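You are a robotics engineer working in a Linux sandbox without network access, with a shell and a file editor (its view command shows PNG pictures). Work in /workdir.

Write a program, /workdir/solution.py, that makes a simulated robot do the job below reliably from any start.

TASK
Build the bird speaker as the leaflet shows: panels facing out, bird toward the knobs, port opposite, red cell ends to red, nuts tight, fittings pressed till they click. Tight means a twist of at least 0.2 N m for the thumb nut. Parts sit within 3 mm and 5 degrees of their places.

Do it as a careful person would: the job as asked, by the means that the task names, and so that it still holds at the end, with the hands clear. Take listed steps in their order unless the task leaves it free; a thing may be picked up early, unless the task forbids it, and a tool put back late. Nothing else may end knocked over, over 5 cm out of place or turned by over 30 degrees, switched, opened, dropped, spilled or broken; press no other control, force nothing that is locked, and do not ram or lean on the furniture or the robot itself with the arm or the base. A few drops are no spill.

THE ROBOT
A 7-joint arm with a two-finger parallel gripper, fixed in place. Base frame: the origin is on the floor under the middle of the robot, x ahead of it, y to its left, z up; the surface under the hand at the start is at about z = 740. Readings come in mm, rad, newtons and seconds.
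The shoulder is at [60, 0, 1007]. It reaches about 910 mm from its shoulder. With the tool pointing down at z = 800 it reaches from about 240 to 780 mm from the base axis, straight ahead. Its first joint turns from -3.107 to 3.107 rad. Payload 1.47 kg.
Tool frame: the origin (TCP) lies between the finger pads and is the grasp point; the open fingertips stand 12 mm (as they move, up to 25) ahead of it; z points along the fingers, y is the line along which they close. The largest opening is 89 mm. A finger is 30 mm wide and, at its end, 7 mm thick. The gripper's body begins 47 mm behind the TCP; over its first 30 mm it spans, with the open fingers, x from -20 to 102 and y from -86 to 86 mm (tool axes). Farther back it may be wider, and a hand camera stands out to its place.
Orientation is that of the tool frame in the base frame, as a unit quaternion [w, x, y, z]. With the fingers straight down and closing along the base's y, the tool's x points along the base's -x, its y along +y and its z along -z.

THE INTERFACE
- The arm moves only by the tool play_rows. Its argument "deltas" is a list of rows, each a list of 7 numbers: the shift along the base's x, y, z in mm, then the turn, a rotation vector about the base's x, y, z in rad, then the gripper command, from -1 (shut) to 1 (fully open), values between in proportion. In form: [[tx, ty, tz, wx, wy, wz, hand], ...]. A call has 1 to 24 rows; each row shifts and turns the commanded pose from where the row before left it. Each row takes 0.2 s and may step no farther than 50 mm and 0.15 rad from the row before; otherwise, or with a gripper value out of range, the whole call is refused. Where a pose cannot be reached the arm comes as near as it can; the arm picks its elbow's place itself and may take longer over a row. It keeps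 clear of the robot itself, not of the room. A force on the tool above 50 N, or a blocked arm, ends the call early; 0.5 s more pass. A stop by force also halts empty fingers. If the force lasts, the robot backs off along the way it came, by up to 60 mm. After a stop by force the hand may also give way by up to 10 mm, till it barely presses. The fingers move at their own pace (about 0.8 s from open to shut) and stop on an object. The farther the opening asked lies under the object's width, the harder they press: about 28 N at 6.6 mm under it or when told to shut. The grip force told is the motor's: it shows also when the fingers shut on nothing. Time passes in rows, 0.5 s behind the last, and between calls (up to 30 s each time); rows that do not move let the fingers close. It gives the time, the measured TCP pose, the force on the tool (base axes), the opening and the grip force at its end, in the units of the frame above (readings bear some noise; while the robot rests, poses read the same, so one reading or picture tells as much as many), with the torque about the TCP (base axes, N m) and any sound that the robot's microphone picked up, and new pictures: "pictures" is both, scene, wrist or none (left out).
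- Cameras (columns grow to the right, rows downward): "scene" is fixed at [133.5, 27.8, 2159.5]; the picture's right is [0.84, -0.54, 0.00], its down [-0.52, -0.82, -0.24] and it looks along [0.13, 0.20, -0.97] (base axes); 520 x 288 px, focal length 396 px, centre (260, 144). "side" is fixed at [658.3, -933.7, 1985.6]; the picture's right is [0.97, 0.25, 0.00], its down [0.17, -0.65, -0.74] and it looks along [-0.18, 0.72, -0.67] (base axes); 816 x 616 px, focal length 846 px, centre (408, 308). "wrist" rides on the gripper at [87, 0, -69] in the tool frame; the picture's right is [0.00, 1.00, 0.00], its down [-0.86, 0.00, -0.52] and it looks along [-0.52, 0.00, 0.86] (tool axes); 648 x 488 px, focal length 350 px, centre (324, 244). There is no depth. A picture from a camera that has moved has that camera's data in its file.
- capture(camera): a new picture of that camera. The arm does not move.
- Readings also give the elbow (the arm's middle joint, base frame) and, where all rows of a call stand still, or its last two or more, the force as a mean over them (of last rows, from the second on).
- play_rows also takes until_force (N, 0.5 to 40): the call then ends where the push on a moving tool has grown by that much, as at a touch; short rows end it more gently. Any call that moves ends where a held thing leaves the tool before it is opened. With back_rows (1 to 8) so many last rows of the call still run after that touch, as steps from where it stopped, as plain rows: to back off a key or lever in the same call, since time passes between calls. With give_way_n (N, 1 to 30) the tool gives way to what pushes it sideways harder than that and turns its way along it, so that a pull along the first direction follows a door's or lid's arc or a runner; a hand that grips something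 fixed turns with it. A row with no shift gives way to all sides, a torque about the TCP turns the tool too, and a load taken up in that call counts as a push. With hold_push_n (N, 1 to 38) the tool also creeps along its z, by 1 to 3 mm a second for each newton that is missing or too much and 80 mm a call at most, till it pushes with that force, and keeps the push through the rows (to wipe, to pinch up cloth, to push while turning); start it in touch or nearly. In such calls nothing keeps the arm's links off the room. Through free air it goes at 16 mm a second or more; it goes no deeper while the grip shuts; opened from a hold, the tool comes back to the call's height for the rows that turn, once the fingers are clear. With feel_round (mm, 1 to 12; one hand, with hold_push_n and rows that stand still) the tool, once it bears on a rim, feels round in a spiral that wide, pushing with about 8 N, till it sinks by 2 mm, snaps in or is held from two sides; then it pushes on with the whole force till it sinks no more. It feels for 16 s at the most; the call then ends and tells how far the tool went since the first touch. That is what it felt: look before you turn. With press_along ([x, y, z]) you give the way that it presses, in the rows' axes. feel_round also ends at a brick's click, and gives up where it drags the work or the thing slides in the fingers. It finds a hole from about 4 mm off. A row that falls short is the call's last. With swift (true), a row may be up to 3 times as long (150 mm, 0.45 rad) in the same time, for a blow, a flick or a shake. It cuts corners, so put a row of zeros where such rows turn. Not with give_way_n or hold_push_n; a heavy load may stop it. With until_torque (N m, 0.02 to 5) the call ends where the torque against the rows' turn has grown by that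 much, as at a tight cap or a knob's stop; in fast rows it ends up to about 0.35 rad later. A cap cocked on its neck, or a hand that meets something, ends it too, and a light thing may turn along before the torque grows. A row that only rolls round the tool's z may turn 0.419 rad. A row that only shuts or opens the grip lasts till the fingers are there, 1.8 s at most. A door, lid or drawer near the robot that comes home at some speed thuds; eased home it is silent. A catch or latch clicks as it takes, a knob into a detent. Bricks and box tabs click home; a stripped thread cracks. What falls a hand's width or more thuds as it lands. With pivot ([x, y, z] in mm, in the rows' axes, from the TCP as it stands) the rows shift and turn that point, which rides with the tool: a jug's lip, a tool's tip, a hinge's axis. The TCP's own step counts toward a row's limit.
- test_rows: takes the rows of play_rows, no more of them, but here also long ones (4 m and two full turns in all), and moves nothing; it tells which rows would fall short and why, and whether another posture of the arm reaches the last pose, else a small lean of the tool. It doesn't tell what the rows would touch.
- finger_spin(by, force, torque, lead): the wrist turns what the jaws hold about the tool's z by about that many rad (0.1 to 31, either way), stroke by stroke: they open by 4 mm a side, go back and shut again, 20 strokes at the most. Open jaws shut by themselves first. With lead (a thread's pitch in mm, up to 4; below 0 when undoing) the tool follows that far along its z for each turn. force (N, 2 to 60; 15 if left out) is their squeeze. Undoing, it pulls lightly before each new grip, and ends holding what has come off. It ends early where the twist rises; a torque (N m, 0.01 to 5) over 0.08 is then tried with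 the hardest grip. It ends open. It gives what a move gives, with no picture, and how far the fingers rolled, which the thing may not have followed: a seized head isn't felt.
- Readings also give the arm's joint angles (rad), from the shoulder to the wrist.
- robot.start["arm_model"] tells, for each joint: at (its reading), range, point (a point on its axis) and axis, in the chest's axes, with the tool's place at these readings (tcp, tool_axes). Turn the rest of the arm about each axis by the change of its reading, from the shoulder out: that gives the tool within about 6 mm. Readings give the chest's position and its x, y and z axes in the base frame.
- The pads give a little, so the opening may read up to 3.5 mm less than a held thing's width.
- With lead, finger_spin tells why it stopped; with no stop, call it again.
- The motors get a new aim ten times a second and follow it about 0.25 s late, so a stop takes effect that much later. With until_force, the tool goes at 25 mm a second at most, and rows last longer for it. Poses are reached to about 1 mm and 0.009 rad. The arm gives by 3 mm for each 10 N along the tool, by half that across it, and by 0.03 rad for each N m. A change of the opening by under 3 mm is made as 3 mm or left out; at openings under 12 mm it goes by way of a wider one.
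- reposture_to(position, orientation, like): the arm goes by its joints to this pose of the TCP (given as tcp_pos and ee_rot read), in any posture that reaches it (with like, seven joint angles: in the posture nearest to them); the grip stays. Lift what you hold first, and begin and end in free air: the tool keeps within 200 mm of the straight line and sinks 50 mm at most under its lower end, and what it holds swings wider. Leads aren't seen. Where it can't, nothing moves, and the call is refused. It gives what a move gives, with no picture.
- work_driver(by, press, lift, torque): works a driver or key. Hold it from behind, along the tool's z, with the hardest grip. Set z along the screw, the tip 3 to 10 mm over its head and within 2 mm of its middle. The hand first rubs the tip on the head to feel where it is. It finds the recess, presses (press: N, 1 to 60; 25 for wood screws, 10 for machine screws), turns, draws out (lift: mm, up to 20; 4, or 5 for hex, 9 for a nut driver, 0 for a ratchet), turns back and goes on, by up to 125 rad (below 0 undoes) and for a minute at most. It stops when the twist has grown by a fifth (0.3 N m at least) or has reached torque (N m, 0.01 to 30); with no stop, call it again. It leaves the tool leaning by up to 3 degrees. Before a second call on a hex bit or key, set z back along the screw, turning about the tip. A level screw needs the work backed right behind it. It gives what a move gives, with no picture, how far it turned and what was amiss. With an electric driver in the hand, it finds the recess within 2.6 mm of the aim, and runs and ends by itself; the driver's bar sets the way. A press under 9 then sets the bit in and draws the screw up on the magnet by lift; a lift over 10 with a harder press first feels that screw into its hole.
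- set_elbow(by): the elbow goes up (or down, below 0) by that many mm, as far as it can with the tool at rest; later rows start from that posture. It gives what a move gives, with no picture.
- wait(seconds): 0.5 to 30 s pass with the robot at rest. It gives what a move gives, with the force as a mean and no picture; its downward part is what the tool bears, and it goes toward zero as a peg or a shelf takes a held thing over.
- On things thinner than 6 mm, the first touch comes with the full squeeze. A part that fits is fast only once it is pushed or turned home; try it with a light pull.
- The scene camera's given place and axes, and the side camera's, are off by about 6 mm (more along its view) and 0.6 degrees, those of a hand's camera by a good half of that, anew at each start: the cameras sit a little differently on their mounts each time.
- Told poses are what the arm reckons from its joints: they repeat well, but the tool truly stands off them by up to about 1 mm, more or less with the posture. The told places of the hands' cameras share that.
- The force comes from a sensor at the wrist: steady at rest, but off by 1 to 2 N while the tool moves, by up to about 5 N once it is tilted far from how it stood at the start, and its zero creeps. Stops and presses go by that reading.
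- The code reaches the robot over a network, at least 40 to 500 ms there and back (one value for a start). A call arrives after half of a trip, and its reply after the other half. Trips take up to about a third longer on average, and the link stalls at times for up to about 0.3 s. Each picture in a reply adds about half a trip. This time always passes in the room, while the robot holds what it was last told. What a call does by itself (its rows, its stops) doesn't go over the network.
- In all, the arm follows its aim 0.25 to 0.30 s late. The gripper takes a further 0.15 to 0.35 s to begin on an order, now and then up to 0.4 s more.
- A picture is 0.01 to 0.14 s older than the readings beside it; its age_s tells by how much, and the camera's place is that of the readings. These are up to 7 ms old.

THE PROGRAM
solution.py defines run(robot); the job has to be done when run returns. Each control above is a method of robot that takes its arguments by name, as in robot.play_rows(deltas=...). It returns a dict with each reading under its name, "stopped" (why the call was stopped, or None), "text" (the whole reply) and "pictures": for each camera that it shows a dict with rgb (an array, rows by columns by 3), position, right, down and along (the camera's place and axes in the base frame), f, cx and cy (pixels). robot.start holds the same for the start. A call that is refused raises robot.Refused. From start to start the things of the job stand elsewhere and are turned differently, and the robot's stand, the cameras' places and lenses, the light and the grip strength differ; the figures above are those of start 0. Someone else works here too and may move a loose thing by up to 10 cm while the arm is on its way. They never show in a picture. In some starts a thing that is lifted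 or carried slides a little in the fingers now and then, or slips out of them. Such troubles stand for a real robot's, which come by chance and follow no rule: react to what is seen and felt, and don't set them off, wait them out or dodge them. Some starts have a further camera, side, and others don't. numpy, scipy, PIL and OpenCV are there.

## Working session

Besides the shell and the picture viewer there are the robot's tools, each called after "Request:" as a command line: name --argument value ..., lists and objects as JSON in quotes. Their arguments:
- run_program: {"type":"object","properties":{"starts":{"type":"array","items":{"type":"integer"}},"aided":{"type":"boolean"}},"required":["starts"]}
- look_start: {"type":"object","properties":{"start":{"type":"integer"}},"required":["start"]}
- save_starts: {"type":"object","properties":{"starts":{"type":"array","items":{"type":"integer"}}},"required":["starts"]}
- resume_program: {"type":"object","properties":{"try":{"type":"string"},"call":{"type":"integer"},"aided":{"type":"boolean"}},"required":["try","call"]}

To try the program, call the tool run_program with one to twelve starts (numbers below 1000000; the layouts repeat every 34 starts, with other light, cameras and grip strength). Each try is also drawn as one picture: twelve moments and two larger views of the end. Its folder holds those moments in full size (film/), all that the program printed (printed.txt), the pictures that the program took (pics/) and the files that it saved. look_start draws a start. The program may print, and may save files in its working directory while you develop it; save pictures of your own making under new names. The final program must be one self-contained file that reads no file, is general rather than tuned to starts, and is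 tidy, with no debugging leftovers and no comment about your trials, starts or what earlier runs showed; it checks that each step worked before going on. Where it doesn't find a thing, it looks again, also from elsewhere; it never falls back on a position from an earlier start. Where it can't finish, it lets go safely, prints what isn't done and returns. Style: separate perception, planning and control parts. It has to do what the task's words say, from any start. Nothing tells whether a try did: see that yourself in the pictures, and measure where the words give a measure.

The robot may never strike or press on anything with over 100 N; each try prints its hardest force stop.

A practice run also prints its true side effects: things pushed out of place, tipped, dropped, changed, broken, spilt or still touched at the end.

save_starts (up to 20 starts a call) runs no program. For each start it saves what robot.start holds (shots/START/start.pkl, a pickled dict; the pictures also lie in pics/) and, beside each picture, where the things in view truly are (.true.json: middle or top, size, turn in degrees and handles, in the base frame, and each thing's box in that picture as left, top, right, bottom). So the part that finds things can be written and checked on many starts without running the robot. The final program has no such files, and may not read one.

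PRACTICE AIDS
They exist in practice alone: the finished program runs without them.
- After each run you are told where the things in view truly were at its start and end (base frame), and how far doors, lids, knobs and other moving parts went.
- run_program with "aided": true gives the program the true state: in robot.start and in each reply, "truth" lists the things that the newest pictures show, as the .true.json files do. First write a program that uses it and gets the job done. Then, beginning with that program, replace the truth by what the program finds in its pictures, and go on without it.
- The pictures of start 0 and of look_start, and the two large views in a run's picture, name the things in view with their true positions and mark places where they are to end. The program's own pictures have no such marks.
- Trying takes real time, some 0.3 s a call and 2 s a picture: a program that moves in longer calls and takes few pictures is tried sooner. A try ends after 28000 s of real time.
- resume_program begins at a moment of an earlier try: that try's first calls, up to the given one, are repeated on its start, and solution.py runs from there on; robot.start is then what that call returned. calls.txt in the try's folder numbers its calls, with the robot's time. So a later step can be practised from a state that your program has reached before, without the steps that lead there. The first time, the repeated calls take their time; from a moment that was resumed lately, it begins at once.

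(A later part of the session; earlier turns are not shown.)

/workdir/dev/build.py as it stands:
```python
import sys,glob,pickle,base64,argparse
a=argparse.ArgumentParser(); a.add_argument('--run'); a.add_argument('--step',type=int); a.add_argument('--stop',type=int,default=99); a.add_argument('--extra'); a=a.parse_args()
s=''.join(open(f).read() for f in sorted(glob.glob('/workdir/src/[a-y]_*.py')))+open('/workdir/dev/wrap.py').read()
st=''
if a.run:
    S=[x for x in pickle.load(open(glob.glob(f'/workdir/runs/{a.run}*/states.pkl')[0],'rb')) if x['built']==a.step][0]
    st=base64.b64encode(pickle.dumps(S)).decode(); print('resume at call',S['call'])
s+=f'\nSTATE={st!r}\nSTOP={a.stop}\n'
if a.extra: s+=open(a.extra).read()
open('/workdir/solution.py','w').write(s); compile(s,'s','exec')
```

View /workdir/v/m.png

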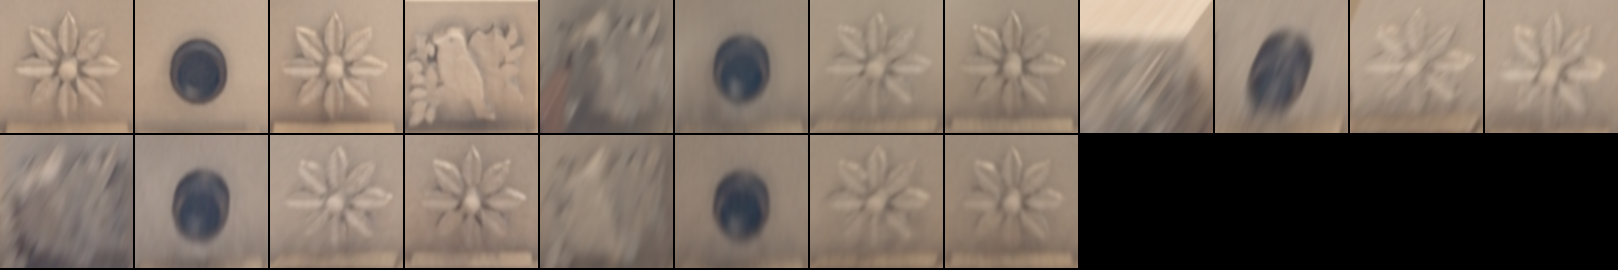

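```bash
cd /workdir; ls; ls src dev runs; wc -l src/*.py dev/wrap.py dev/build.py; cat src/a_geometry.py src/b_parts.py
```

```text
dev
pics
runs
shots
solution.py
src
start0
v
dev:
build.py
core.py
e1.py
e2.py
e3.py
e4.py
e5.py
lg.sh
m_parts.py
m_plinth.py
m_plinth2.py
mont.py
mounts.pkl
mounts2.pkl
ov.py
plan_all.py
rect.py
t1.py
t2.py
t3.py
t4.py
t5.py
t6.py
t7.py
t8.py
wrap.py
xlib.py

runs:
002_start1
003_start1
004_start0
004_start11
004_start15
005_start1
006_start11
007_start0
008_start19
008_start2
008_start3
008_start34
008_start39
008_start46
008_start7
008_start9
009_start0
010_start0
011_start0
012_start0
013_start0

src:
a_geometry.py
b_parts.py
c_fit.py
d_search.py
e_scene.py
f_plan.py
g_arm.py
h_job.py
  219 src/a_geometry.py
  285 src/b_parts.py
  195 src/c_fit.py
  116 src/d_search.py
  109 src/e_scene.py
  160 src/f_plan.py
  149 src/g_arm.py
  228 src/h_job.py
   66 dev/wrap.py
   10 dev/build.py
 1537 total
import functools
import itertools
import re
from dataclasses import dataclass, field

import cv2
import numpy as np
from scipy.spatial import ConvexHull
from scipy.spatial.transform import Rotation

# =============================================================================
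# Geometry: poses are 4 x 4 matrices, lengths are mm and angles are rad
# =============================================================================

X, Y, Z = np.eye(3)


def pose(at=(0, 0, 0), turn=(0, 0, 0)):
    matrix = np.eye(4)
    matrix[:3, :3] = cv2.Rodrigues(np.array(turn, float))[0]
    matrix[:3, 3] = at
    return matrix


def flat(x, y, z, yaw=0.0):
    return pose((x, y, z), (0, 0, yaw))


def shifted(frame, by):
    return pose(by) @ frame


def turned(frame, yaw):
    """The frame turned about the vertical through its origin."""
    return flat(*frame[:3, 3], yaw) @ shifted(frame, -frame[:3, 3])


def inverse(frame):
    return np.linalg.inv(frame)


def carry(frame, points):
    return np.asarray(points, float) @ frame[:3, :3].T + frame[:3, 3]


def turn_of(frame):
    return Rotation.from_matrix(frame[:3, :3]).as_rotvec()


def twist_of(frame):
    return np.r_[frame[:3, 3], turn_of(frame)]


def yaw_of(frame):
    return np.arctan2(frame[1, 0], frame[0, 0])


def wrap(angle):
    return (angle + np.pi) % (2 * np.pi) - np.pi


def norm(vectors):
    return np.linalg.norm(vectors, axis=-1)


def unit(vectors):
    return vectors / np.maximum(norm(vectors), 1e-9)[..., None]


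def distance(a, b):
    return norm(a[:3, 3] - b[:3, 3])


def angle_between(a, b):
    return norm(turn_of(inverse(a) @ b))


def around(frame, things, radius):
    """Those pairs of a shape and its pose that lie within the radius of a frame."""
    return [(shape, place) for shape, place in things if distance(place, frame) < radius]


class Shape:
    """A rigid thing: the edges that show in pictures, and convex solids that hide and block."""

    def __init__(self, spacing=2.5):
        self.spacing = spacing
        self.points = np.zeros((0, 3))
        self.tangents = np.zeros((0, 3))
        self.tubes = []
        self.solids = []
        self.pieces = []

    def _along(self, a, b):
        count = max(2, round(norm(b - a) / self.spacing + 0.013))
        margin = min(0.3, 1.0 / norm(b - a))
        points = a + np.linspace(margin, 1 - margin, count)[:, None] * (b - a)
        return points, np.tile(unit(b - a), (count, 1))

    def _add_edge(self, points, tangents):
        self.points = np.vstack([self.points, points])
        self.tangents = np.vstack([self.tangents, tangents])

    def line(self, a, b):
        self._add_edge(*self._along(np.array(a, float), np.array(b, float)))
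        return self

    def outline(self, corners, z):
        for a, b in zip(corners, np.roll(corners, -1, axis=0)):
            self.line((*a, z), (*b, z))
        return self

    def rectangle(self, x, y, z):
        return self.outline([(x[0], y[0]), (x[1], y[0]), (x[1], y[1]), (x[0], y[1])], z)

    def ring(self, centre, radius, frame=np.eye(4)):
        count = max(12, round(2 * np.pi * radius / self.spacing))
        angle = np.arange(count) * 2 * np.pi / count
        spokes = np.c_[np.cos(angle), np.sin(angle), np.zeros(count)]
        self._add_edge(carry(frame, centre + radius * spokes), np.cross(Z, spokes) @ frame[:3, :3].T)
        return self

    def _add_solid(self, normals, offsets, skin, frame):
        normals = normals @ frame[:3, :3].T
        self.solids.append(np.c_[normals, offsets + normals @ frame[:3, 3]])
        self.pieces.append(carry(frame, skin))

    def block(self, x, y, z, frame=np.eye(4)):
        """A box that hides and blocks, but adds no edges."""
        ticks = [np.linspace(*span, 2 + int((span[1] - span[0]) / 9)) for span in (x, y, z)]
        grid = np.stack(np.meshgrid(*ticks), -1).reshape(-1, 3)
        low, high = np.array([x, y, z], float).T
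        skin = grid[((grid == low) | (grid == high)).any(axis=1)]
        self._add_solid(np.vstack([np.eye(3), -np.eye(3)]), np.r_[high, -low], skin, frame)
        return self

    def hull(self, skin):
        """The convex solid round some points; it adds no edges."""
        planes = np.unique(ConvexHull(skin).equations.round(6), axis=0)
        self._add_solid(planes[:, :3], -planes[:, 3], np.array(skin), np.eye(4))
        return self

    def box(self, x, y, z, foot=False):
        self.block(x, y, z).rectangle(x, y, z[1])
        if foot:
            self.rectangle(x, y, z[0])
        for corner in itertools.product(x, y):
            self.line((*corner, z[0]), (*corner, z[1]))
        return self

    def cylinder(self, centre, radius, z, frame=np.eye(4), rims=(1,), sides=True):
        """A cylinder along the frame's z; rims names the ends whose edges show."""
        angle = np.arange(16) * np.pi / 8
        spokes = np.c_[np.cos(angle), np.sin(angle), np.zeros(16)]
        middle = np.r_[centre, 0.0]
        levels = np.linspace(*z, 2 + int((z[1] - z[0]) / 6))
        skin = np.vstack([middle + radius * spokes[::1 if radius > 8 else 4] + h * Z for h in levels])
        offsets = np.r_[spokes @ middle + 0.98 * radius, z[1], -z[0]]
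        self._add_solid(np.vstack([spokes, Z, -Z]), offsets, skin, frame)
        for end in rims:
            self.ring(middle + z[end] * Z, radius, frame)
        if sides:
            self.tubes.append((*carry(frame, [middle + z[0] * Z, middle + z[1] * Z]), radius))
        return self

    def add(self, other, frame):
        self._add_edge(carry(frame, other.points), other.tangents @ frame[:3, :3].T)
        self.tubes += [(carry(frame, a), carry(frame, b), radius) for a, b, radius in other.tubes]
        for planes, piece in zip(other.solids, other.pieces):
            self._add_solid(planes[:, :3], planes[:, 3], piece, frame)
        return self

    def edges_from(self, eye):
        """Edge points and their directions, with the outlines of cylinders as seen from the eye."""
        points, tangents = [self.points], [self.tangents]
        for a, b, radius in self.tubes:
            axis = unit(b - a)
            toward = eye - a - axis * ((eye - a) @ axis)
            cosine = min(radius / max(norm(toward), 1e-6), 1.0)
            for side in (-1, 1):
                spoke = cosine * unit(toward) + side * np.sqrt(1 - cosine ** 2) * np.cross(axis, unit(toward))
                on_line, along = self._along(a + radius * spoke, b + radius * spoke)
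                points.append(on_line)
                tangents.append(along)
        return np.vstack(points), np.vstack(tangents)

    def skin(self):
        return np.vstack(self.pieces)

    def bounds(self):
        return self.skin.min(axis=0), self.skin.max(axis=0)

    def _planes(self):
        planes = np.vstack(self.solids)
        return planes[:, :3], planes[:, 3], np.cumsum([0] + [len(s) for s in self.solids[:-1]])

    def hides(self, eye, points, margin):
        """Which of the points lie behind the solids, grown by the margin, as seen from the eye."""
        normals, offsets, starts = self._planes
        room = offsets + margin - normals @ eye
        rate = (points - eye) @ normals.T
        crossing = room / np.where(np.abs(rate) < 1e-9, 1e-9, rate)
        enters = np.maximum.reduceat(np.where(rate < -1e-9, crossing, 0.0), starts, axis=1)
        leaves = np.minimum.reduceat(np.where(rate < -1e-9, 1.0, crossing), starts, axis=1)
        return (enters < np.minimum(leaves, 1.0)).any(axis=1)

    def gap_to(self, points):
        """A lower bound of each point's distance from the solids; below 0 inside."""
        normals, offsets, starts = self._planes
        return np.maximum.reduceat(points @ normals.T - offsets, starts, axis=1).min(axis=1)

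    def least_gap(self, points, limit):
        """The smallest of these distances, if it lies under the limit."""
        low, high = self.bounds
        close = points[((points > low - limit) & (points < high + limit)).all(axis=1)]
        return min(self.gap_to(close).min(), limit) if len(close) else limit

# =============================================================================
# The kit and the hand: shapes, colours, grips and places
# =============================================================================

SIGNS = ((-1, -1), (1, -1), (1, 1), (-1, 1))
ROD, ROD_TOP = 56.0, 139.0
DECK, POCKET, BOX_TOP = 24.0, 19.0, 129.0   # heights above the bench
TRAY_FLOOR = 6.0
ALONG_X = pose(turn=(0, np.pi / 2, 0))      # lays a cylinder's axis along x
DOWNWARD = pose(turn=(np.pi, 0, 0))
CAMERA = pose((86.8, 0, -69.8), (0, -0.5437, 0)) @ flat(0, 0, 0, np.pi / 2)
FULL_OPENING = 88.8

# Colours against the bench's wood, as spans of log red, log red/green and log green/blue.
COLOURS = {
    "wood": [((-0.3, 0.15), (-0.04, 0.04), (-0.06, 0.08))],
    "walnut": [((-0.75, -0.05), (0.05, 0.22), (-0.22, -0.02))],
    "dark": [((-1.6, -0.35), (-0.01, 0.18), (-0.34, -0.1))],
    "yellow": [((-0.35, 0.45), (-0.08, 0.06), (0.17, 0.6))],
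    "brass": [((-0.6, 0.45), (-0.14, 0.12), (0.22, 0.8)), ((0.3, 0.8), (-0.28, -0.16), (-0.35, 0.5))],
    "orange": [((-0.35, 0.35), (0.13, 0.28), (-0.04, 0.22))],
    "red": [((-0.8, 0.4), (0.32, 1.2), (-0.45, 0.0))],
    "blue": [((-1.6, -0.1), (-1.0, -0.38), (-0.95, -0.5))],
    "green": [((-1.8, -0.2), (-0.8, -0.24), (-0.22, 0.2))],
    "black": [((-2.5, -0.5), (-0.3, -0.08), (-0.5, -0.2))],
    "pale": [((0.12, 0.6), (-0.17, -0.06), (-0.22, -0.07))],
    "white": [((-0.1, 0.7), (-0.32, -0.14), (-0.4, -0.18))],
}


def finger_length(opening):
    """How far the fingertips stand ahead of the TCP."""
    return np.sqrt(55.0 ** 2 - (opening / 2 - 9) ** 2) - 30


def add_fingers(shape, opening):
    tip = finger_length(opening)
    for side in (-1, 1):
        shape.hull([(x, side * (opening / 2 + share * (7.5 + 0.45 * back)), tip - back) for x in np.linspace(-15.5, 15.5, 5)
                    for share in (0, 1) for back in (0, 3, 6, 10, 15, 22, 30, 40, 52)])
        shape.block((-15.5, 15.5), sorted((side * opening / 2, side * (opening / 2 + 42))), (tip - 85, tip - 52))
    return shape


@functools.cache
def finger_shape(opening):
    return add_fingers(Shape(), opening)


def fingertip_edges(opening):
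    """The outlines that the fingertips show to the hand's camera."""
    shape, tip = Shape(1.5), finger_length(opening)
    for side in (-1, 1):
        pad, back = side * (opening / 2 + 0.2), side * (opening / 2 + 7.45)
        shape.line((-10, pad, tip - 1.2), (10, pad, tip - 1.2)).line((-14.6, pad, tip - 24), (-14.6, pad, tip - 5))
        shape.line((15.45, back, tip - 13), (15.45, back, tip - 3))
    return shape.points, shape.tangents


@functools.cache
def hand_shape(opening):
    return (add_fingers(Shape(), opening).block((-22, 22), (-52, 52), (-77, -47))
            .block((-29, 29), (-52, 52), (-105, -77)).block((-52, -25), (-18, 18), (-130, -85))
            .block((68, 106), (-16, 16), (-100, -47)).block((29, 95), (-16, 16), (-170, -100))
            .cylinder((0, 0), 39, (-150, -105), rims=(), sides=False)
            .cylinder((0, 0), 48, (-290, -150), rims=(), sides=False))


@dataclass
class Grip:
    tool: np.ndarray    # the tool's pose in the part's frame
    width: float
    room: float         # how much wider the fingers come
    cost: float

    @property
    def coming(self):
        return self.width + self.room

    @property
    def going(self):
        return self.width + 0.65 * self.room


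def pinch(point, bite, width, room, yaws, tilts=(0.0,), rolls=(0.0,), floor=-np.inf, aside=0.0):
    """Grips from above about a point that lies bite behind the fingertips, which stay over the floor.

    They tilt about the line along which the fingers close, and roll across it. With aside
    the point lies that far from the pads' middle, toward their lower corner."""
    grips = []
    for yaw, tilt, roll in itertools.product(yaws, tilts, rolls):
        height = max(point[2], floor + bite * np.cos(tilt) + (15.5 - aside) * abs(np.sin(tilt)))
        back = pose((aside * np.sign(tilt), 0, bite - finger_length(width)))
        tool = flat(*point[:2], height, yaw) @ DOWNWARD @ pose(turn=roll * X) @ pose(turn=tilt * Y) @ back
        grips.append(Grip(tool, width, room, 3 * abs(tilt) + 20 * abs(roll)))
    return grips


def spaced(count):
    return np.arange(count) * 2 * np.pi / count


def both_ways(*sizes):
    return (0.0, *sizes, *np.negative(sizes))


def patch(x, y, z, count=24):
    """Points strewn evenly through a box."""
    share = np.outer(np.arange(count) + 0.5, (0.8192, 0.6710, 0.5497)) % 1
    low, high = np.array([x, y, z], float).T
    return low + share * (high - low)


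def band(inner, outer, z, count=24):
    """Points strewn evenly over a flat ring."""
    angle, radius = np.arange(count) * 2.4, np.sqrt(np.linspace(inner ** 2, outer ** 2, count))
    return np.c_[radius * np.cos(angle), radius * np.sin(angle), np.full(count, z)]


@dataclass(eq=False)
class Kind:
    name: str
    shape: Shape
    paint: list                     # pairs of a colour and points that show it
    symmetry: int                   # it looks the same this often in a turn about its z; 0 if round
    grips: list = field(default_factory=list)
    stands: float = TRAY_FLOOR      # its height above the bench in the tray
    leans: tuple = (0.0, 0.0)       # how far it may lean there, about its x and y
    guises: int = 1                 # so many turns about its z are told apart by edges, not by colour
    telltale: Shape = None          # the edges that tell them apart

    @property
    def radius(self):
        return norm(self.shape.skin[:, :2]).max()


def plinth_kind():
    shape = Shape(3).block((-77, 77), (-123, 77), (6, POCKET))
    shape.rectangle((-77, 77), (-124, 77), DECK).rectangle((-70.3, 70.3), (-122.4, -78), DECK + 0.35)
    near, far = ROD - 13.55, ROD + 13.55
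    for x, y in (((-77, 77), (-124, -far)), ((-77, 77), (far, 77)), ((-77, 77), (-near, near)),
                 ((-near, near), (-far, far)), ((-77, -far), (-far, far)), ((far, 77), (-far, far))):
        shape.block(x, y, (6, DECK))
    for a, b in SIGNS:
        rod = (a * ROD, b * ROD)
        shape.cylinder(rod, 2.7, (POCKET, 127.6), rims=(0,)).cylinder(rod, 3.0, (127.6, ROD_TOP - 1), rims=(0,))
        shape.ring((*rod, ROD_TOP), 2.2)
        shape.rectangle((a * near, a * far), (b * near, b * far), DECK)
    shape.box((-25.2, 25.2), (-37.2, -26.8), (DECK, 32)).rectangle((-20.4, 20.4), (-33.05, -30.95), 32)
    for y in (-1, 30):
        bed = ((-37.4, 37.4), (y - 13, y + 13))
        shape.block(*bed, (DECK, 25.6)).rectangle(*bed, 25.6)
        for a in (-1, 1):
            shape.box(sorted((a * 33.3, a * 37)), (y - 8.8, y + 8.8), (25.6, 41.8))
        for a, b in SIGNS:
            shape.box(sorted((a * 22.2, a * 27.9)), sorted((y + b * 9.7, y + b * 12.4)), (25.6, 35.8))
    for x in (-40, 40):
        shape.cylinder((x, -100), 6, (DECK, 25.8), sides=False).cylinder((x, -100), 2.7, (25.8, 37.6))
    deck = np.vstack([patch((-72, 72), (48, 74), (DECK, DECK)), patch((-72, 72), (-74, -42), (DECK, DECK))])
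    return Kind("plinth", shape, [("yellow", patch((-67, 67), (-119, -81), (DECK, DECK), 60)), ("walnut", deck)],
                symmetry=1, stands=0.0)


def leaflet_kind():
    lean = pose(turn=(-0.51, 0, 0))
    shape = Shape(8).block((-210, 210), (0, 4), (0, 297), lean)
    corners = carry(lean, [(-210, 0, 297), (-210, 0, 0), (210, 0, 0), (210, 0, 297)])
    for a, b in zip(corners, np.roll(corners, -1, axis=0)):
        shape.line(a, b)
    margin = np.vstack([patch((-205, 205), (0, 0), (6, 16), 40), *(patch((a * 195, a * 203), (0, 0), (6, 150)) for a in (-1, 1))])
    wood = np.vstack([patch((-205, 205), (-20, -8), (0, 0), 40), *(patch((a * 222, a * 235), (0, 15), (0, 0), 10) for a in (-1, 1))])
    return Kind("leaflet", shape, [("white", carry(lean, margin)), ("wood", wood)], symmetry=1, stands=0.0, leans=(0.05, 0.0))


def tray_kind():
    shape = Shape(6).rectangle((-130, 130), (-145, 145), 13).rectangle((-125, 125), (-140, 140), 13)
    for a in (-1, 1):
        shape.block(sorted((a * 125, a * 130)), (-145, 145), (0, 13)).block((-130, 130), sorted((a * 140, a * 145)), (0, 13))
    return Kind("tray", shape, [], symmetry=2, stands=0.0)


def cell_kind():
    shape = Shape(2).cylinder((0, 0), 9, (-32.5, 31), ALONG_X, rims=(0, 1)).ring((0, 0, 19.2), 9.02, ALONG_X)
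    paint = [("blue", patch((-29, 16), (-5, 5), (0, 4))), ("red", patch((22, 29), (-5, 5), (0, 4), 10))]
    grips = [grip for x in both_ways(3) for grip in pinch((x, 0, 0), 3.5, 18, 5, spaced(2))]
    return Kind("cell", shape, paint, 1, grips, stands=15.0, leans=(0.0, 0.04))


def card_kind():
    shape = Shape(2).box((-30, 30), (-0.78, 0.78), (7.7, 51), foot=True).box((-14.3, 14.3), (-10.8, -0.78), (14.7, 35))
    shape.block((-20, 20), (-0.78, 0.78), (0, 7.7))
    for x in (-22, 22):
        shape.cylinder((x, 24.3), 4, (0.78, 10), pose(turn=(np.pi / 2, 0, 0)))
    green = np.vstack([patch((-28, 28), (0, 0), (40, 49)), patch((-28, 28), (0, 0), (12, 49))])
    return Kind("amplifier card", shape, [("green", green)], 1, pinch((0, 0, 46), 5, 1.6, 20, spaced(2)),
                leans=(0.05, 0.02), guises=2, telltale=shape)


def post_kind():
    side, groove, depth = 13.0, 4.5, 6.8
    corners = [(-side, -side), (side, -side), (side, -groove), (depth, -groove), (depth, groove), (side, groove),
               (side, side), (groove, side), (groove, depth), (-groove, depth), (-groove, side), (-side, side)]
    shape = Shape(2.5).outline(corners, 100).ring((0, 0, 100), 3.45).outline(corners, 0)
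    for corner in corners:
        shape.line((*corner, 0), (*corner, 100))
    for x, y in (((-side, depth), (-side, depth)), ((depth, side), (-side, -groove)),
                 ((-side, -groove), (depth, side)), ((groove, side), (groove, side))):
        shape.block(x, y, (0, 100))
    grips = pinch((0, 0, 86), 9, 26, 12, spaced(4), both_ways(0.25, 0.5, 0.75), both_ways(0.06))
    paint = np.vstack([patch((-11, 11), (-11, 11), (100, 100)), patch((-11, 11), (-11, 11), (5, 95))])
    top = Shape(1.0).outline(corners, 100).block((-side, depth), (-side, depth), (0, 100))
    return Kind("post", shape, [("dark", paint)], 1, grips, leans=(0.01, 0.01), guises=4, telltale=top)


def panel_kind():
    shape = Shape(3).box((-48.25, 48.25), (-4, 4), (0, 94.2), foot=True).block((-36, 36), (-9, -4), (12, 82))
    grips = pinch((0, 0, 89), 5, 8, 14, spaced(2))
    for x in (-1, 1):
        for yaw in spaced(2):
            outward = -x * np.cos(yaw)
            for reach, tilt in ((0, 0.25), (30, 0.25), (38, 0.5), (40, 0.75), (41, 1.0)):
                grips += pinch((x * reach, 0, 88), 6, 8, 14, [yaw], [outward * tilt], both_ways(0.07, 0.14, 0.21))
    return Kind("panel", shape, [("pale", patch((-46, 46), (-2.5, 2.5), (94.2, 94.2), 40))], 1, grips,
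                leans=(0.06, 0.0))


def board_kind():
    shape = Shape(3).rectangle((-69, 69), (-69, 69), 10).rectangle((-69, 69), (-69, 69), 0)
    for radius in (23.1, 31.1, 32.9):
        shape.ring((0, 0, 10), radius)
    grips = []
    for (a, b), yaw in zip(SIGNS, spaced(4)):
        shape.ring((a * ROD, b * ROD, 10), 3.5).line((a * 69, b * 69, 0), (a * 69, b * 69, 10))
        shape.block((-69, 69), (17.6, 69), (0, 10), flat(0, 0, 0, yaw))
        grips += pinch(carry(flat(0, 0, 0, yaw), (0, 43.3, 5)), 9, 51.4, 10, yaw + spaced(2))
    paint = np.vstack([band(36, 64, 10, 40), *(patch((a * 62, a * 66), (b * 62, b * 66), (10, 10), 5) for a, b in SIGNS)])
    return Kind("top board", shape, [("orange", paint)], 4, grips, stands=16.0)


def round_kinds():
    yaws, tilts = spaced(24), both_ways(0.15, 0.3, 0.45)
    nut = Shape(2).cylinder((0, 0), 12.7, (3.5, 13.5), rims=(0, 1)).cylinder((0, 0), 7, (0, 3.5), rims=(), sides=False)
    speaker = Shape(2).cylinder((0, 0), 26.5, (28, 36), rims=(0, 1)).ring((0, 0, 36), 19.5)
    speaker.cylinder((0, 0), 16.4, (0, 12), rims=(0,)).cylinder((0, 0), 15, (12, 28), rims=(), sides=False)
    grille = Shape(2).cylinder((0, 0), 30, (0, 12.8), rims=(0, 1)).ring((0, 0, 13.3), 25.2)
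    knob = Shape(2).cylinder((0, 0), 12, (0, 15.3), rims=(0, 1)).ring((0, 0, 17), 10.3)
    return (Kind("thumb nut", nut, [("brass", band(0, 10.5, 13.5))], 0, pinch((0, 0, 9.5), 4.5, 25.4, 8, yaws)),
            Kind("loudspeaker", speaker, [("black", band(21.5, 25, 36, 40))], 0,
                 pinch((0, 0, 32), 2.5, 53, 10, yaws, both_ways(0.15, 0.3, 0.45, 0.6), floor=29, aside=8)),
            Kind("grille", grille, [("brass", band(26.5, 29, 13.3, 40))], 0, pinch((0, 0, 8), 5, 60, 10, yaws, tilts, floor=2)),
            Kind("knob", knob, [("red", band(0, 10, 16))], 0, pinch((0, 0, 14), 5, 24, 10, yaws, both_ways(0.08, 0.16, 0.3))))


PLINTH, LEAFLET, TRAY = plinth_kind(), leaflet_kind(), tray_kind()
CELL, CARD, POST, PANEL, BOARD = cell_kind(), card_kind(), post_kind(), panel_kind(), board_kind()
NUT, SPEAKER, GRILLE, KNOB = round_kinds()
FITTINGS, CASE = (BOARD, CELL, SPEAKER, GRILLE, NUT, KNOB, CARD), (PANEL, POST)


@dataclass
class Step:
    name: str
    kind: Kind
    seat: np.ndarray    # the part's pose in the plinth's frame
    mouth: float        # how far above the seat it meets what guides it
    face: str = ""
    catch: float = 0.0  # how far above the seat a fitting that clicks in has to be pressed


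def leaflet_steps():
    corners = [(a * ROD, b * ROD) for a, b in SIGNS]

    def panel(face, yaw):
        return Step(face + " panel", PANEL, flat(0, 0, 0, yaw) @ flat(0, -ROD, DECK), POCKET + 100 - DECK, face)

    return [*(Step("cell", CELL, flat(0, y, 36.0), 15.0, catch=8.0) for y in (30, -1)),
            Step("amplifier card", CARD, flat(0, -32, 24.3), 7.7, catch=5.0),
            *(Step("post", POST, flat(*corner, POCKET, yaw), ROD_TOP - POCKET) for corner, yaw in zip(corners, spaced(4))),
            panel("port", np.pi), panel("bird", 0), panel("rosette", np.pi / 2), panel("rosette", -np.pi / 2),
            Step("top board", BOARD, flat(0, 0, BOX_TOP - 10), ROD_TOP - BOX_TOP + 10),
            *(Step("thumb nut", NUT, flat(*corner, BOX_TOP), ROD_TOP - BOX_TOP) for corner in corners),
            Step("loudspeaker", SPEAKER, flat(0, 0, BOX_TOP - 28), 28.0, catch=6.0),
            Step("grille", GRILLE, flat(0, 0, BOX_TOP), 8.0, catch=6.0),
            *(Step("knob", KNOB, flat(x, -100, 25.8), 11.8, catch=10.0) for x in (-40, 40))]
```

```bash
cd /workdir; cat src/c_fit.py src/d_search.py
```

```text
# =============================================================================
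# Perception: fitting shapes to pictures
# =============================================================================


def camera_pose(picture):
    told = np.eye(4)
    told[:3] = np.column_stack([picture[key] for key in ("right", "down", "along", "position")])
    return pose(told[:3, 3], turn_of(told))


class View:
    """One picture of the hand's camera. The mount is the correction to the camera's told pose."""

    def __init__(self, picture, opening, mount):
        self.smooth = cv2.GaussianBlur(picture["rgb"].astype(np.float32), (0, 0), 0.7)
        self.size = np.array(self.smooth.shape[1::-1])
        self.focal = picture["f"]
        self.centre = np.array([picture["cx"], picture["cy"]]) - 0.5
        self.told = camera_pose(picture)
        self.tool = self.told @ inverse(CAMERA)
        self.opening = opening
        self.mount = mount
        self.likenesses = {}

    @property
    def camera(self):
        return self.told @ self.mount

    @property
    def eye(self):
        return self.camera[:3, 3]

    def project(self, points):
        local = carry(inverse(self.camera), points)
        return self.centre + self.focal * local[..., :2] / np.maximum(local[..., 2:], 1.0)

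    def sample(self, image, pixels):
        pixels = pixels.astype(np.float32)
        return cv2.remap(image, pixels[..., 0], pixels[..., 1], cv2.INTER_LINEAR, borderMode=cv2.BORDER_REPLICATE)

    def lookup(self, image, points):
        pixels = np.clip(self.project(points) + 0.5, 0, self.size - 1).astype(int)
        return image[pixels[..., 1], pixels[..., 0]]

    def covered(self, shape, frame):
        """The pixels that a thing takes up."""
        mask = np.zeros(self.size[::-1], np.uint8)
        for piece in shape.pieces:
            pixels = np.clip(self.project(carry(frame, piece)), -5000, 5000)
            cv2.fillConvexPoly(mask, cv2.convexHull(np.round(pixels).astype(np.int32)), 1)
        return cv2.dilate(mask, np.ones((3, 3), np.uint8)) > 0

    def clear(self):
        """The pixels that show neither the fingers nor the picture's border."""
        inner = np.pad(np.ones(self.size[::-1] - 10, bool), 5)
        return inner & ~self.covered(finger_shape(round(self.opening)), self.tool)

    def sees(self, points, others=()):
        """Which points lie in the picture, hidden neither by the fingers nor by the other things."""
        seen = self.lookup(self.clear, points)
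        for shape, frame in others:
            back = inverse(frame)
            seen[seen] = ~shape.hides(carry(back, self.eye), carry(back, points[seen]), 0.8)
        return seen

    def tones(self):
        """Each pixel's colour against the bench's wood, which takes out exposure and colour cast."""
        logs = np.log(self.smooth + 8)
        tones = np.dstack([logs[..., 0], logs[..., 0] - logs[..., 1], logs[..., 1] - logs[..., 2]])
        lit = tones[::4, ::4][tones[::4, ::4, 0] > 4.6]
        wood = np.array([5.2, 0.23, 0.31])
        for width in (0.1, 0.07, 0.05, 0.04):
            alike = lit[norm(lit[:, 1:] - wood[1:]) < width]
            if len(alike) > 200:
                wood = np.median(alike, axis=0)
        return tones - wood.astype(np.float32)

    def grain(self):
        """Each pixel's edge strength, 0 to 1, as a vector at twice the angle of the edge's normal."""
        scale = 8 * np.sqrt(self.smooth.mean(axis=2, keepdims=True) + 20)
        right, down = (cv2.Sobel(self.smooth, cv2.CV_32F, *order) / scale for order in ((1, 0), (0, 1)))
        doubled = np.dstack([(right ** 2 - down ** 2).sum(axis=2), (2 * right * down).sum(axis=2)])
        return cv2.GaussianBlur(doubled / (norm(doubled)[..., None] + 0.2), (0, 0), 1.0)

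    def likeness(self, colour):
        """How well each pixel has the colour, 0 to 1."""
        if colour not in self.likenesses:
            misses = [np.maximum(np.abs(self.tones - spans.mean(axis=1)) - np.ptp(spans, axis=1) / 2, 0)
                      for spans in np.float32(COLOURS[colour])]
            self.likenesses[colour] = np.max([np.exp(-np.square(miss) @ np.float32([70, 800, 500])) for miss in misses], axis=0)
        return self.likenesses[colour]


def visible_edges(view, shape, frame, others):
    """The shape's edge points and directions that the view shows, in the shape's own frame."""
    eye = carry(inverse(frame), view.eye)
    points, tangents = shape.edges_from(eye)
    keep = ~shape.hides(eye, points, -0.15) & (norm(np.cross(unit(points - eye), tangents)) > 0.25)
    keep[keep] = view.sees(carry(frame, points[keep]), others)
    return points[keep], tangents[keep]


def edge_normals(view, frame, points, tangents):
    pixels = view.project(carry(frame, points))
    along = unit(view.project(carry(frame, points + 0.1 * tangents)) - pixels)
    return pixels, along, along[:, ::-1] * (1, -1)


def match_edges(view, frame, points, tangents, reach):
    """Looks across each edge for a step in colour. Gives its offset in pixels and its strength, 0 to 1."""
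    pixels, along, across = edge_normals(view, frame, points, tangents)
    span = np.ceil(2.2 * reach) + 1.5
    offsets = np.arange(-span, span + 0.1, 0.5)
    lines = pixels[:, None] + offsets[None, :, None] * across[:, None]
    colour = sum(view.sample(view.smooth, lines + k * along[:, None]) for k in (-1.5, 0, 1.5)) / 3
    step = norm(colour[:, 2:] - colour[:, :-2]) / np.sqrt(colour[:, 1:-1].mean(axis=2) + 20)
    left, middle, right = step[:, :-2], step[:, 1:-1], step[:, 2:]
    strength = np.where((middle > left) & (middle >= right), middle ** 2 / (middle ** 2 + 0.6 ** 2), 0)
    offset = offsets[2:-2] + 0.25 * (right - left) / np.maximum(2 * middle - left - right, 1e-6)
    offset = np.where(strength > 0, offset, 0)
    best = np.argmax(strength * np.sqrt(middle) * np.exp(-0.5 * (offset / reach) ** 2), axis=1)
    rows = np.arange(len(points))
    return offset[rows, best], strength[rows, best], across


def edge_equations(view, frame, points, tangents, reach):
    """For each edge point: how far off it is in the picture, how surely so, and how that
    changes with a twist of the frame (six numbers) and of the camera (six more)."""
    offsets, strengths, across = match_edges(view, frame, points, tangents, reach)
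    to_camera = inverse(view.camera) @ frame
    local = carry(to_camera, points)
    slope = np.c_[across, -(across * local[:, :2]).sum(axis=1) / local[:, 2]] * (view.focal / local[:, 2:])
    in_frame = slope @ to_camera[:3, :3]
    return np.c_[offsets, strengths, in_frame, np.cross(points, in_frame), -slope, -np.cross(local, slope)]


def robust_step(equations, spread, moved, reach):
    """The twist that best meets the equations, with little regard for stray edges."""
    offsets, strengths, rows = equations[:, 0], equations[:, 1], equations[:, 2:2 + len(spread)]
    prior, change = 1 / np.square(spread), np.zeros(len(spread))
    for _ in range(3):
        weights = 0.5 * strengths / (1 + ((offsets - rows @ change) / (0.8 * reach)) ** 2) ** 2
        change = np.linalg.solve(rows.T @ (rows * weights[:, None]) + np.diag(prior),
                                 rows.T @ (weights * offsets) - prior * moved)
    return change


def narrowing(reach):
    return np.r_[np.geomspace(max(reach, 0.8), 0.8, 8), 0.8, 0.8]


@dataclass
class Fit:
    frame: np.ndarray
    support: float      # the share of the visible edges that the pictures confirm


def fit_shape(views, shape, guess, spread, others=(), reach=3.0, pivot=np.eye(4)):
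    """Moves the shape till its edges lie on those in the views.

    spread tells how far the guess may be off, as a twist about the pivot, a frame on the shape."""
    frame, back = guess @ pivot, inverse(pivot)
    for turn, scale in enumerate(narrowing(reach)):
        if turn % 4 == 0:
            edges = [(view, *visible_edges(view, shape, frame @ back, others)) for view in views]
            edges = [(view, carry(back, points), tangents @ back[:3, :3].T) for view, points, tangents in edges if len(points)]
        if not edges:
            return Fit(guess, 0.0)
        equations = np.vstack([edge_equations(view, frame, points, tangents, scale) for view, points, tangents in edges])
        change = robust_step(equations, spread, twist_of(inverse(guess @ pivot) @ frame), scale)
        frame = frame @ pose(change[:3], change[3:])
    return Fit(frame @ back, np.sum(equations[:, 1] * np.exp(-0.5 * (equations[:, 0] / 0.9) ** 2)) / (len(equations) + 5))


def fit_mount(views, shape, guess, reach):
    """Corrects the camera's mount, which the views share, by the fingertips and by a level thing in view."""
    frame, mount = guess, views[0].mount
    for scale in narrowing(reach):
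        equations = []
        for view in views:
            points, tangents = visible_edges(view, shape, frame, ())
            if len(points):
                equations.append(edge_equations(view, frame, points, tangents, scale))
            fingers = edge_equations(view, view.tool, *fingertip_edges(view.opening), 2 * scale)
            equations.append(fingers * np.r_[0.5, 8, [0] * 6, [0.5] * 6])
        change = robust_step(np.vstack(equations), np.array([8, 8, 3, 1e-4, 1e-4, 0.05, 4, 4, 4, 0.015, 0.015, 0.015]),
                             np.r_[twist_of(inverse(guess) @ frame), twist_of(mount)], scale)
        frame = frame @ pose(change[:3], change[3:6])
        mount[:] = mount @ pose(change[6:9], change[9:])
    return frame


# =============================================================================
# Perception: finding things
# =============================================================================


def halo(points, width):
    """Points that ring the given ones round, at their top and at their foot."""
    angle = spaced(24)
    spokes = np.c_[np.cos(angle), np.sin(angle)]
    hull = cv2.convexHull((points[:, None, :2] + width * spokes).reshape(-1, 2).astype(np.float32))[:, 0]
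    hull = np.vstack([hull, hull[:1]])
    run = np.r_[0, np.cumsum(norm(np.diff(hull, axis=0)))]
    ring = np.column_stack([np.interp(angle / (2 * np.pi) * run[-1], run, line) for line in hull.T])
    return np.vstack([np.c_[ring, np.full(len(ring), z)] for z in (points[:, 2].max(), points[:, 2].min())])


def colour_share(views, maps, points):
    """How well sets of points show a colour, over all the views that see them."""
    found, seen = 0.0, 0.1 * points.shape[-2]
    for view, likeness in zip(views, maps):
        values = view.lookup(np.dstack([likeness * view.clear, view.clear]), points).sum(axis=-2)
        found, seen = found + values[..., 0], seen + values[..., 1]
    return found / seen


def colour_guesses(views, kind, rest, near, radius):
    """Poses at which the kind, resting so, has its colours and its surroundings don't; the best first."""
    step = np.clip(kind.radius / 14, 3, 10)
    paint = [([view.likeness(colour) for view in views], carry(rest, points)) for colour, points in kind.paint]
    anchor = paint[0][1][0] * (1, 1, 0)
    ticks = np.arange(-radius, radius, step)
    grid = np.stack(np.meshgrid(ticks, ticks, [0.0]), -1).reshape(-1, 3)
    grid = grid[norm(grid) < radius] + (near[0], near[1], 0) + anchor
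    grid = grid[colour_share(views, paint[0][0], (grid + paint[0][1][0] - anchor)[:, None]) > 0.3]
    upright = rest[2, 2] > 0.9 or rest[2, 2] < -0.9
    repeats = kind.symmetry * kind.guises if upright else 1
    yaws = np.arange(0, 2 * np.pi / repeats, step / kind.radius) if repeats else [0.0]
    ring = halo(carry(rest, kind.shape.skin), 1.5 * step)
    guesses = []
    for yaw in yaws:
        turn = flat(0, 0, 0, yaw)
        origins = grid - carry(turn, anchor)
        origins = origins[colour_share(views, paint[0][0], origins[:, None] + carry(turn, paint[0][1][1::5])) > 0.4]
        inside = [colour_share(views, maps, origins[:, None] + carry(turn, points)) for maps, points in paint]
        outside = colour_share(views, paint[0][0], origins[:, None] + carry(turn, ring))
        scores = np.prod(inside, axis=0) ** (1 / len(paint)) - 0.8 * outside
        guesses.append(np.c_[scores, origins[:, :2], np.full(len(scores), yaw)])
    guesses = np.vstack(guesses)
    guesses = guesses[guesses[:, 0] > 0.2]
    while len(guesses):
        score, x, y, yaw = guesses[np.argmax(guesses[:, 0])]
        yield score, flat(x, y, 0, yaw) @ rest
        guesses = guesses[norm(guesses[:, 1:3] - (x, y)) > 0.7 * kind.radius]


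def edge_share(views, shape, frame, others, shifts=np.zeros((1, 3))):
    """How well the shape's edges meet edges in the views, for each of the shifts."""
    met, count = np.zeros(len(shifts)), 5
    for view in views:
        points, tangents = visible_edges(view, shape, frame, others)
        points, tangents = points[::1 + len(points) // 150], tangents[::1 + len(points) // 150]
        right, down = edge_normals(view, frame, points, tangents)[2].T
        grain = view.lookup(view.grain, shifts[:, None] + carry(frame, points))
        met += grain[..., 0] @ (right ** 2 - down ** 2) + grain[..., 1] @ (2 * right * down)
        count += len(points)
    return met / count


def edge_guesses(views, shape, guess, others, yaws, radius=12.0):
    """Poses round a guess, turned by the yaws, at which the shape's edges show; the best first."""
    ticks = np.arange(-radius, radius + 0.1, 2.0)
    shifts = np.stack(np.meshgrid(ticks, ticks, [0.0]), -1).reshape(-1, 3)
    frames = [turned(guess, yaw) for yaw in yaws]
    shares = np.array([edge_share(views, shape, frame, others, shifts) for frame in frames])
    best = shares.max(axis=1)
    peaks = np.flatnonzero((best >= np.roll(best, 1)) & (best >= np.roll(best, -1)))
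    return [shifted(frames[peak], shifts[np.argmax(shares[peak])]) for peak in peaks[np.argsort(-best[peaks])]]


def fit_resting(views, kind, guess, others, shift, turn):
    """Fits a thing that rests as in the guess, but may be off by so much."""
    spread = [shift, shift, 0.3, kind.leans[0] + 1e-4, kind.leans[1] + 1e-4, turn if kind.symmetry else 1e-4]
    return fit_shape(views, kind.shape, guess, spread, others, reach=max(0.7 * shift, 3))


def guise_shares(views, kind, frame, others):
    """How well each of the look-alike turns of a thing agrees with the views."""
    return np.array([edge_share(views, kind.telltale, frame @ flat(0, 0, 0, yaw), others)[0] for yaw in spaced(kind.guises)])


def overlaps(shape, frame, others):
    return any(np.mean(other.gap_to(carry(inverse(place) @ frame, shape.skin)) < 0.5) > 0.15
               for other, place in around(frame, others, 300))


def find(views, kind, rest, near, radius, count=1, others=()):
    """Up to so many things of a kind within the radius, each with its certainty; the most certain first."""
    found = []
    for score, guess in itertools.islice(colour_guesses(views, kind, rest, near, radius), count + 3):
        if overlaps(kind.shape, guess, others):
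            continue
        close = around(guess, others, 250)
        starts = edge_guesses(views, kind.shape, guess, close, spaced(48))[:2] if kind.guises > 1 else [guess]
        fit = max((fit_resting(views, kind, start, close, 5 + kind.radius / 20, 0.1) for start in starts),
                  key=lambda fit: fit.support)
        if kind.guises > 1:
            yaw = spaced(kind.guises)[np.argmax(guise_shares(views, kind, fit.frame, close))]
            fit = fit_resting(views, kind, fit.frame @ flat(0, 0, 0, yaw), close, 1.0, 0.03)
        found.append((score * fit.support, fit.frame))
    chosen = []
    for certainty, frame in sorted(found, key=lambda entry: -entry[0]):
        if not overlaps(kind.shape, frame, [(kind.shape, place) for _, place in chosen]):
            chosen.append((certainty, frame))
    return chosen[:count]
```

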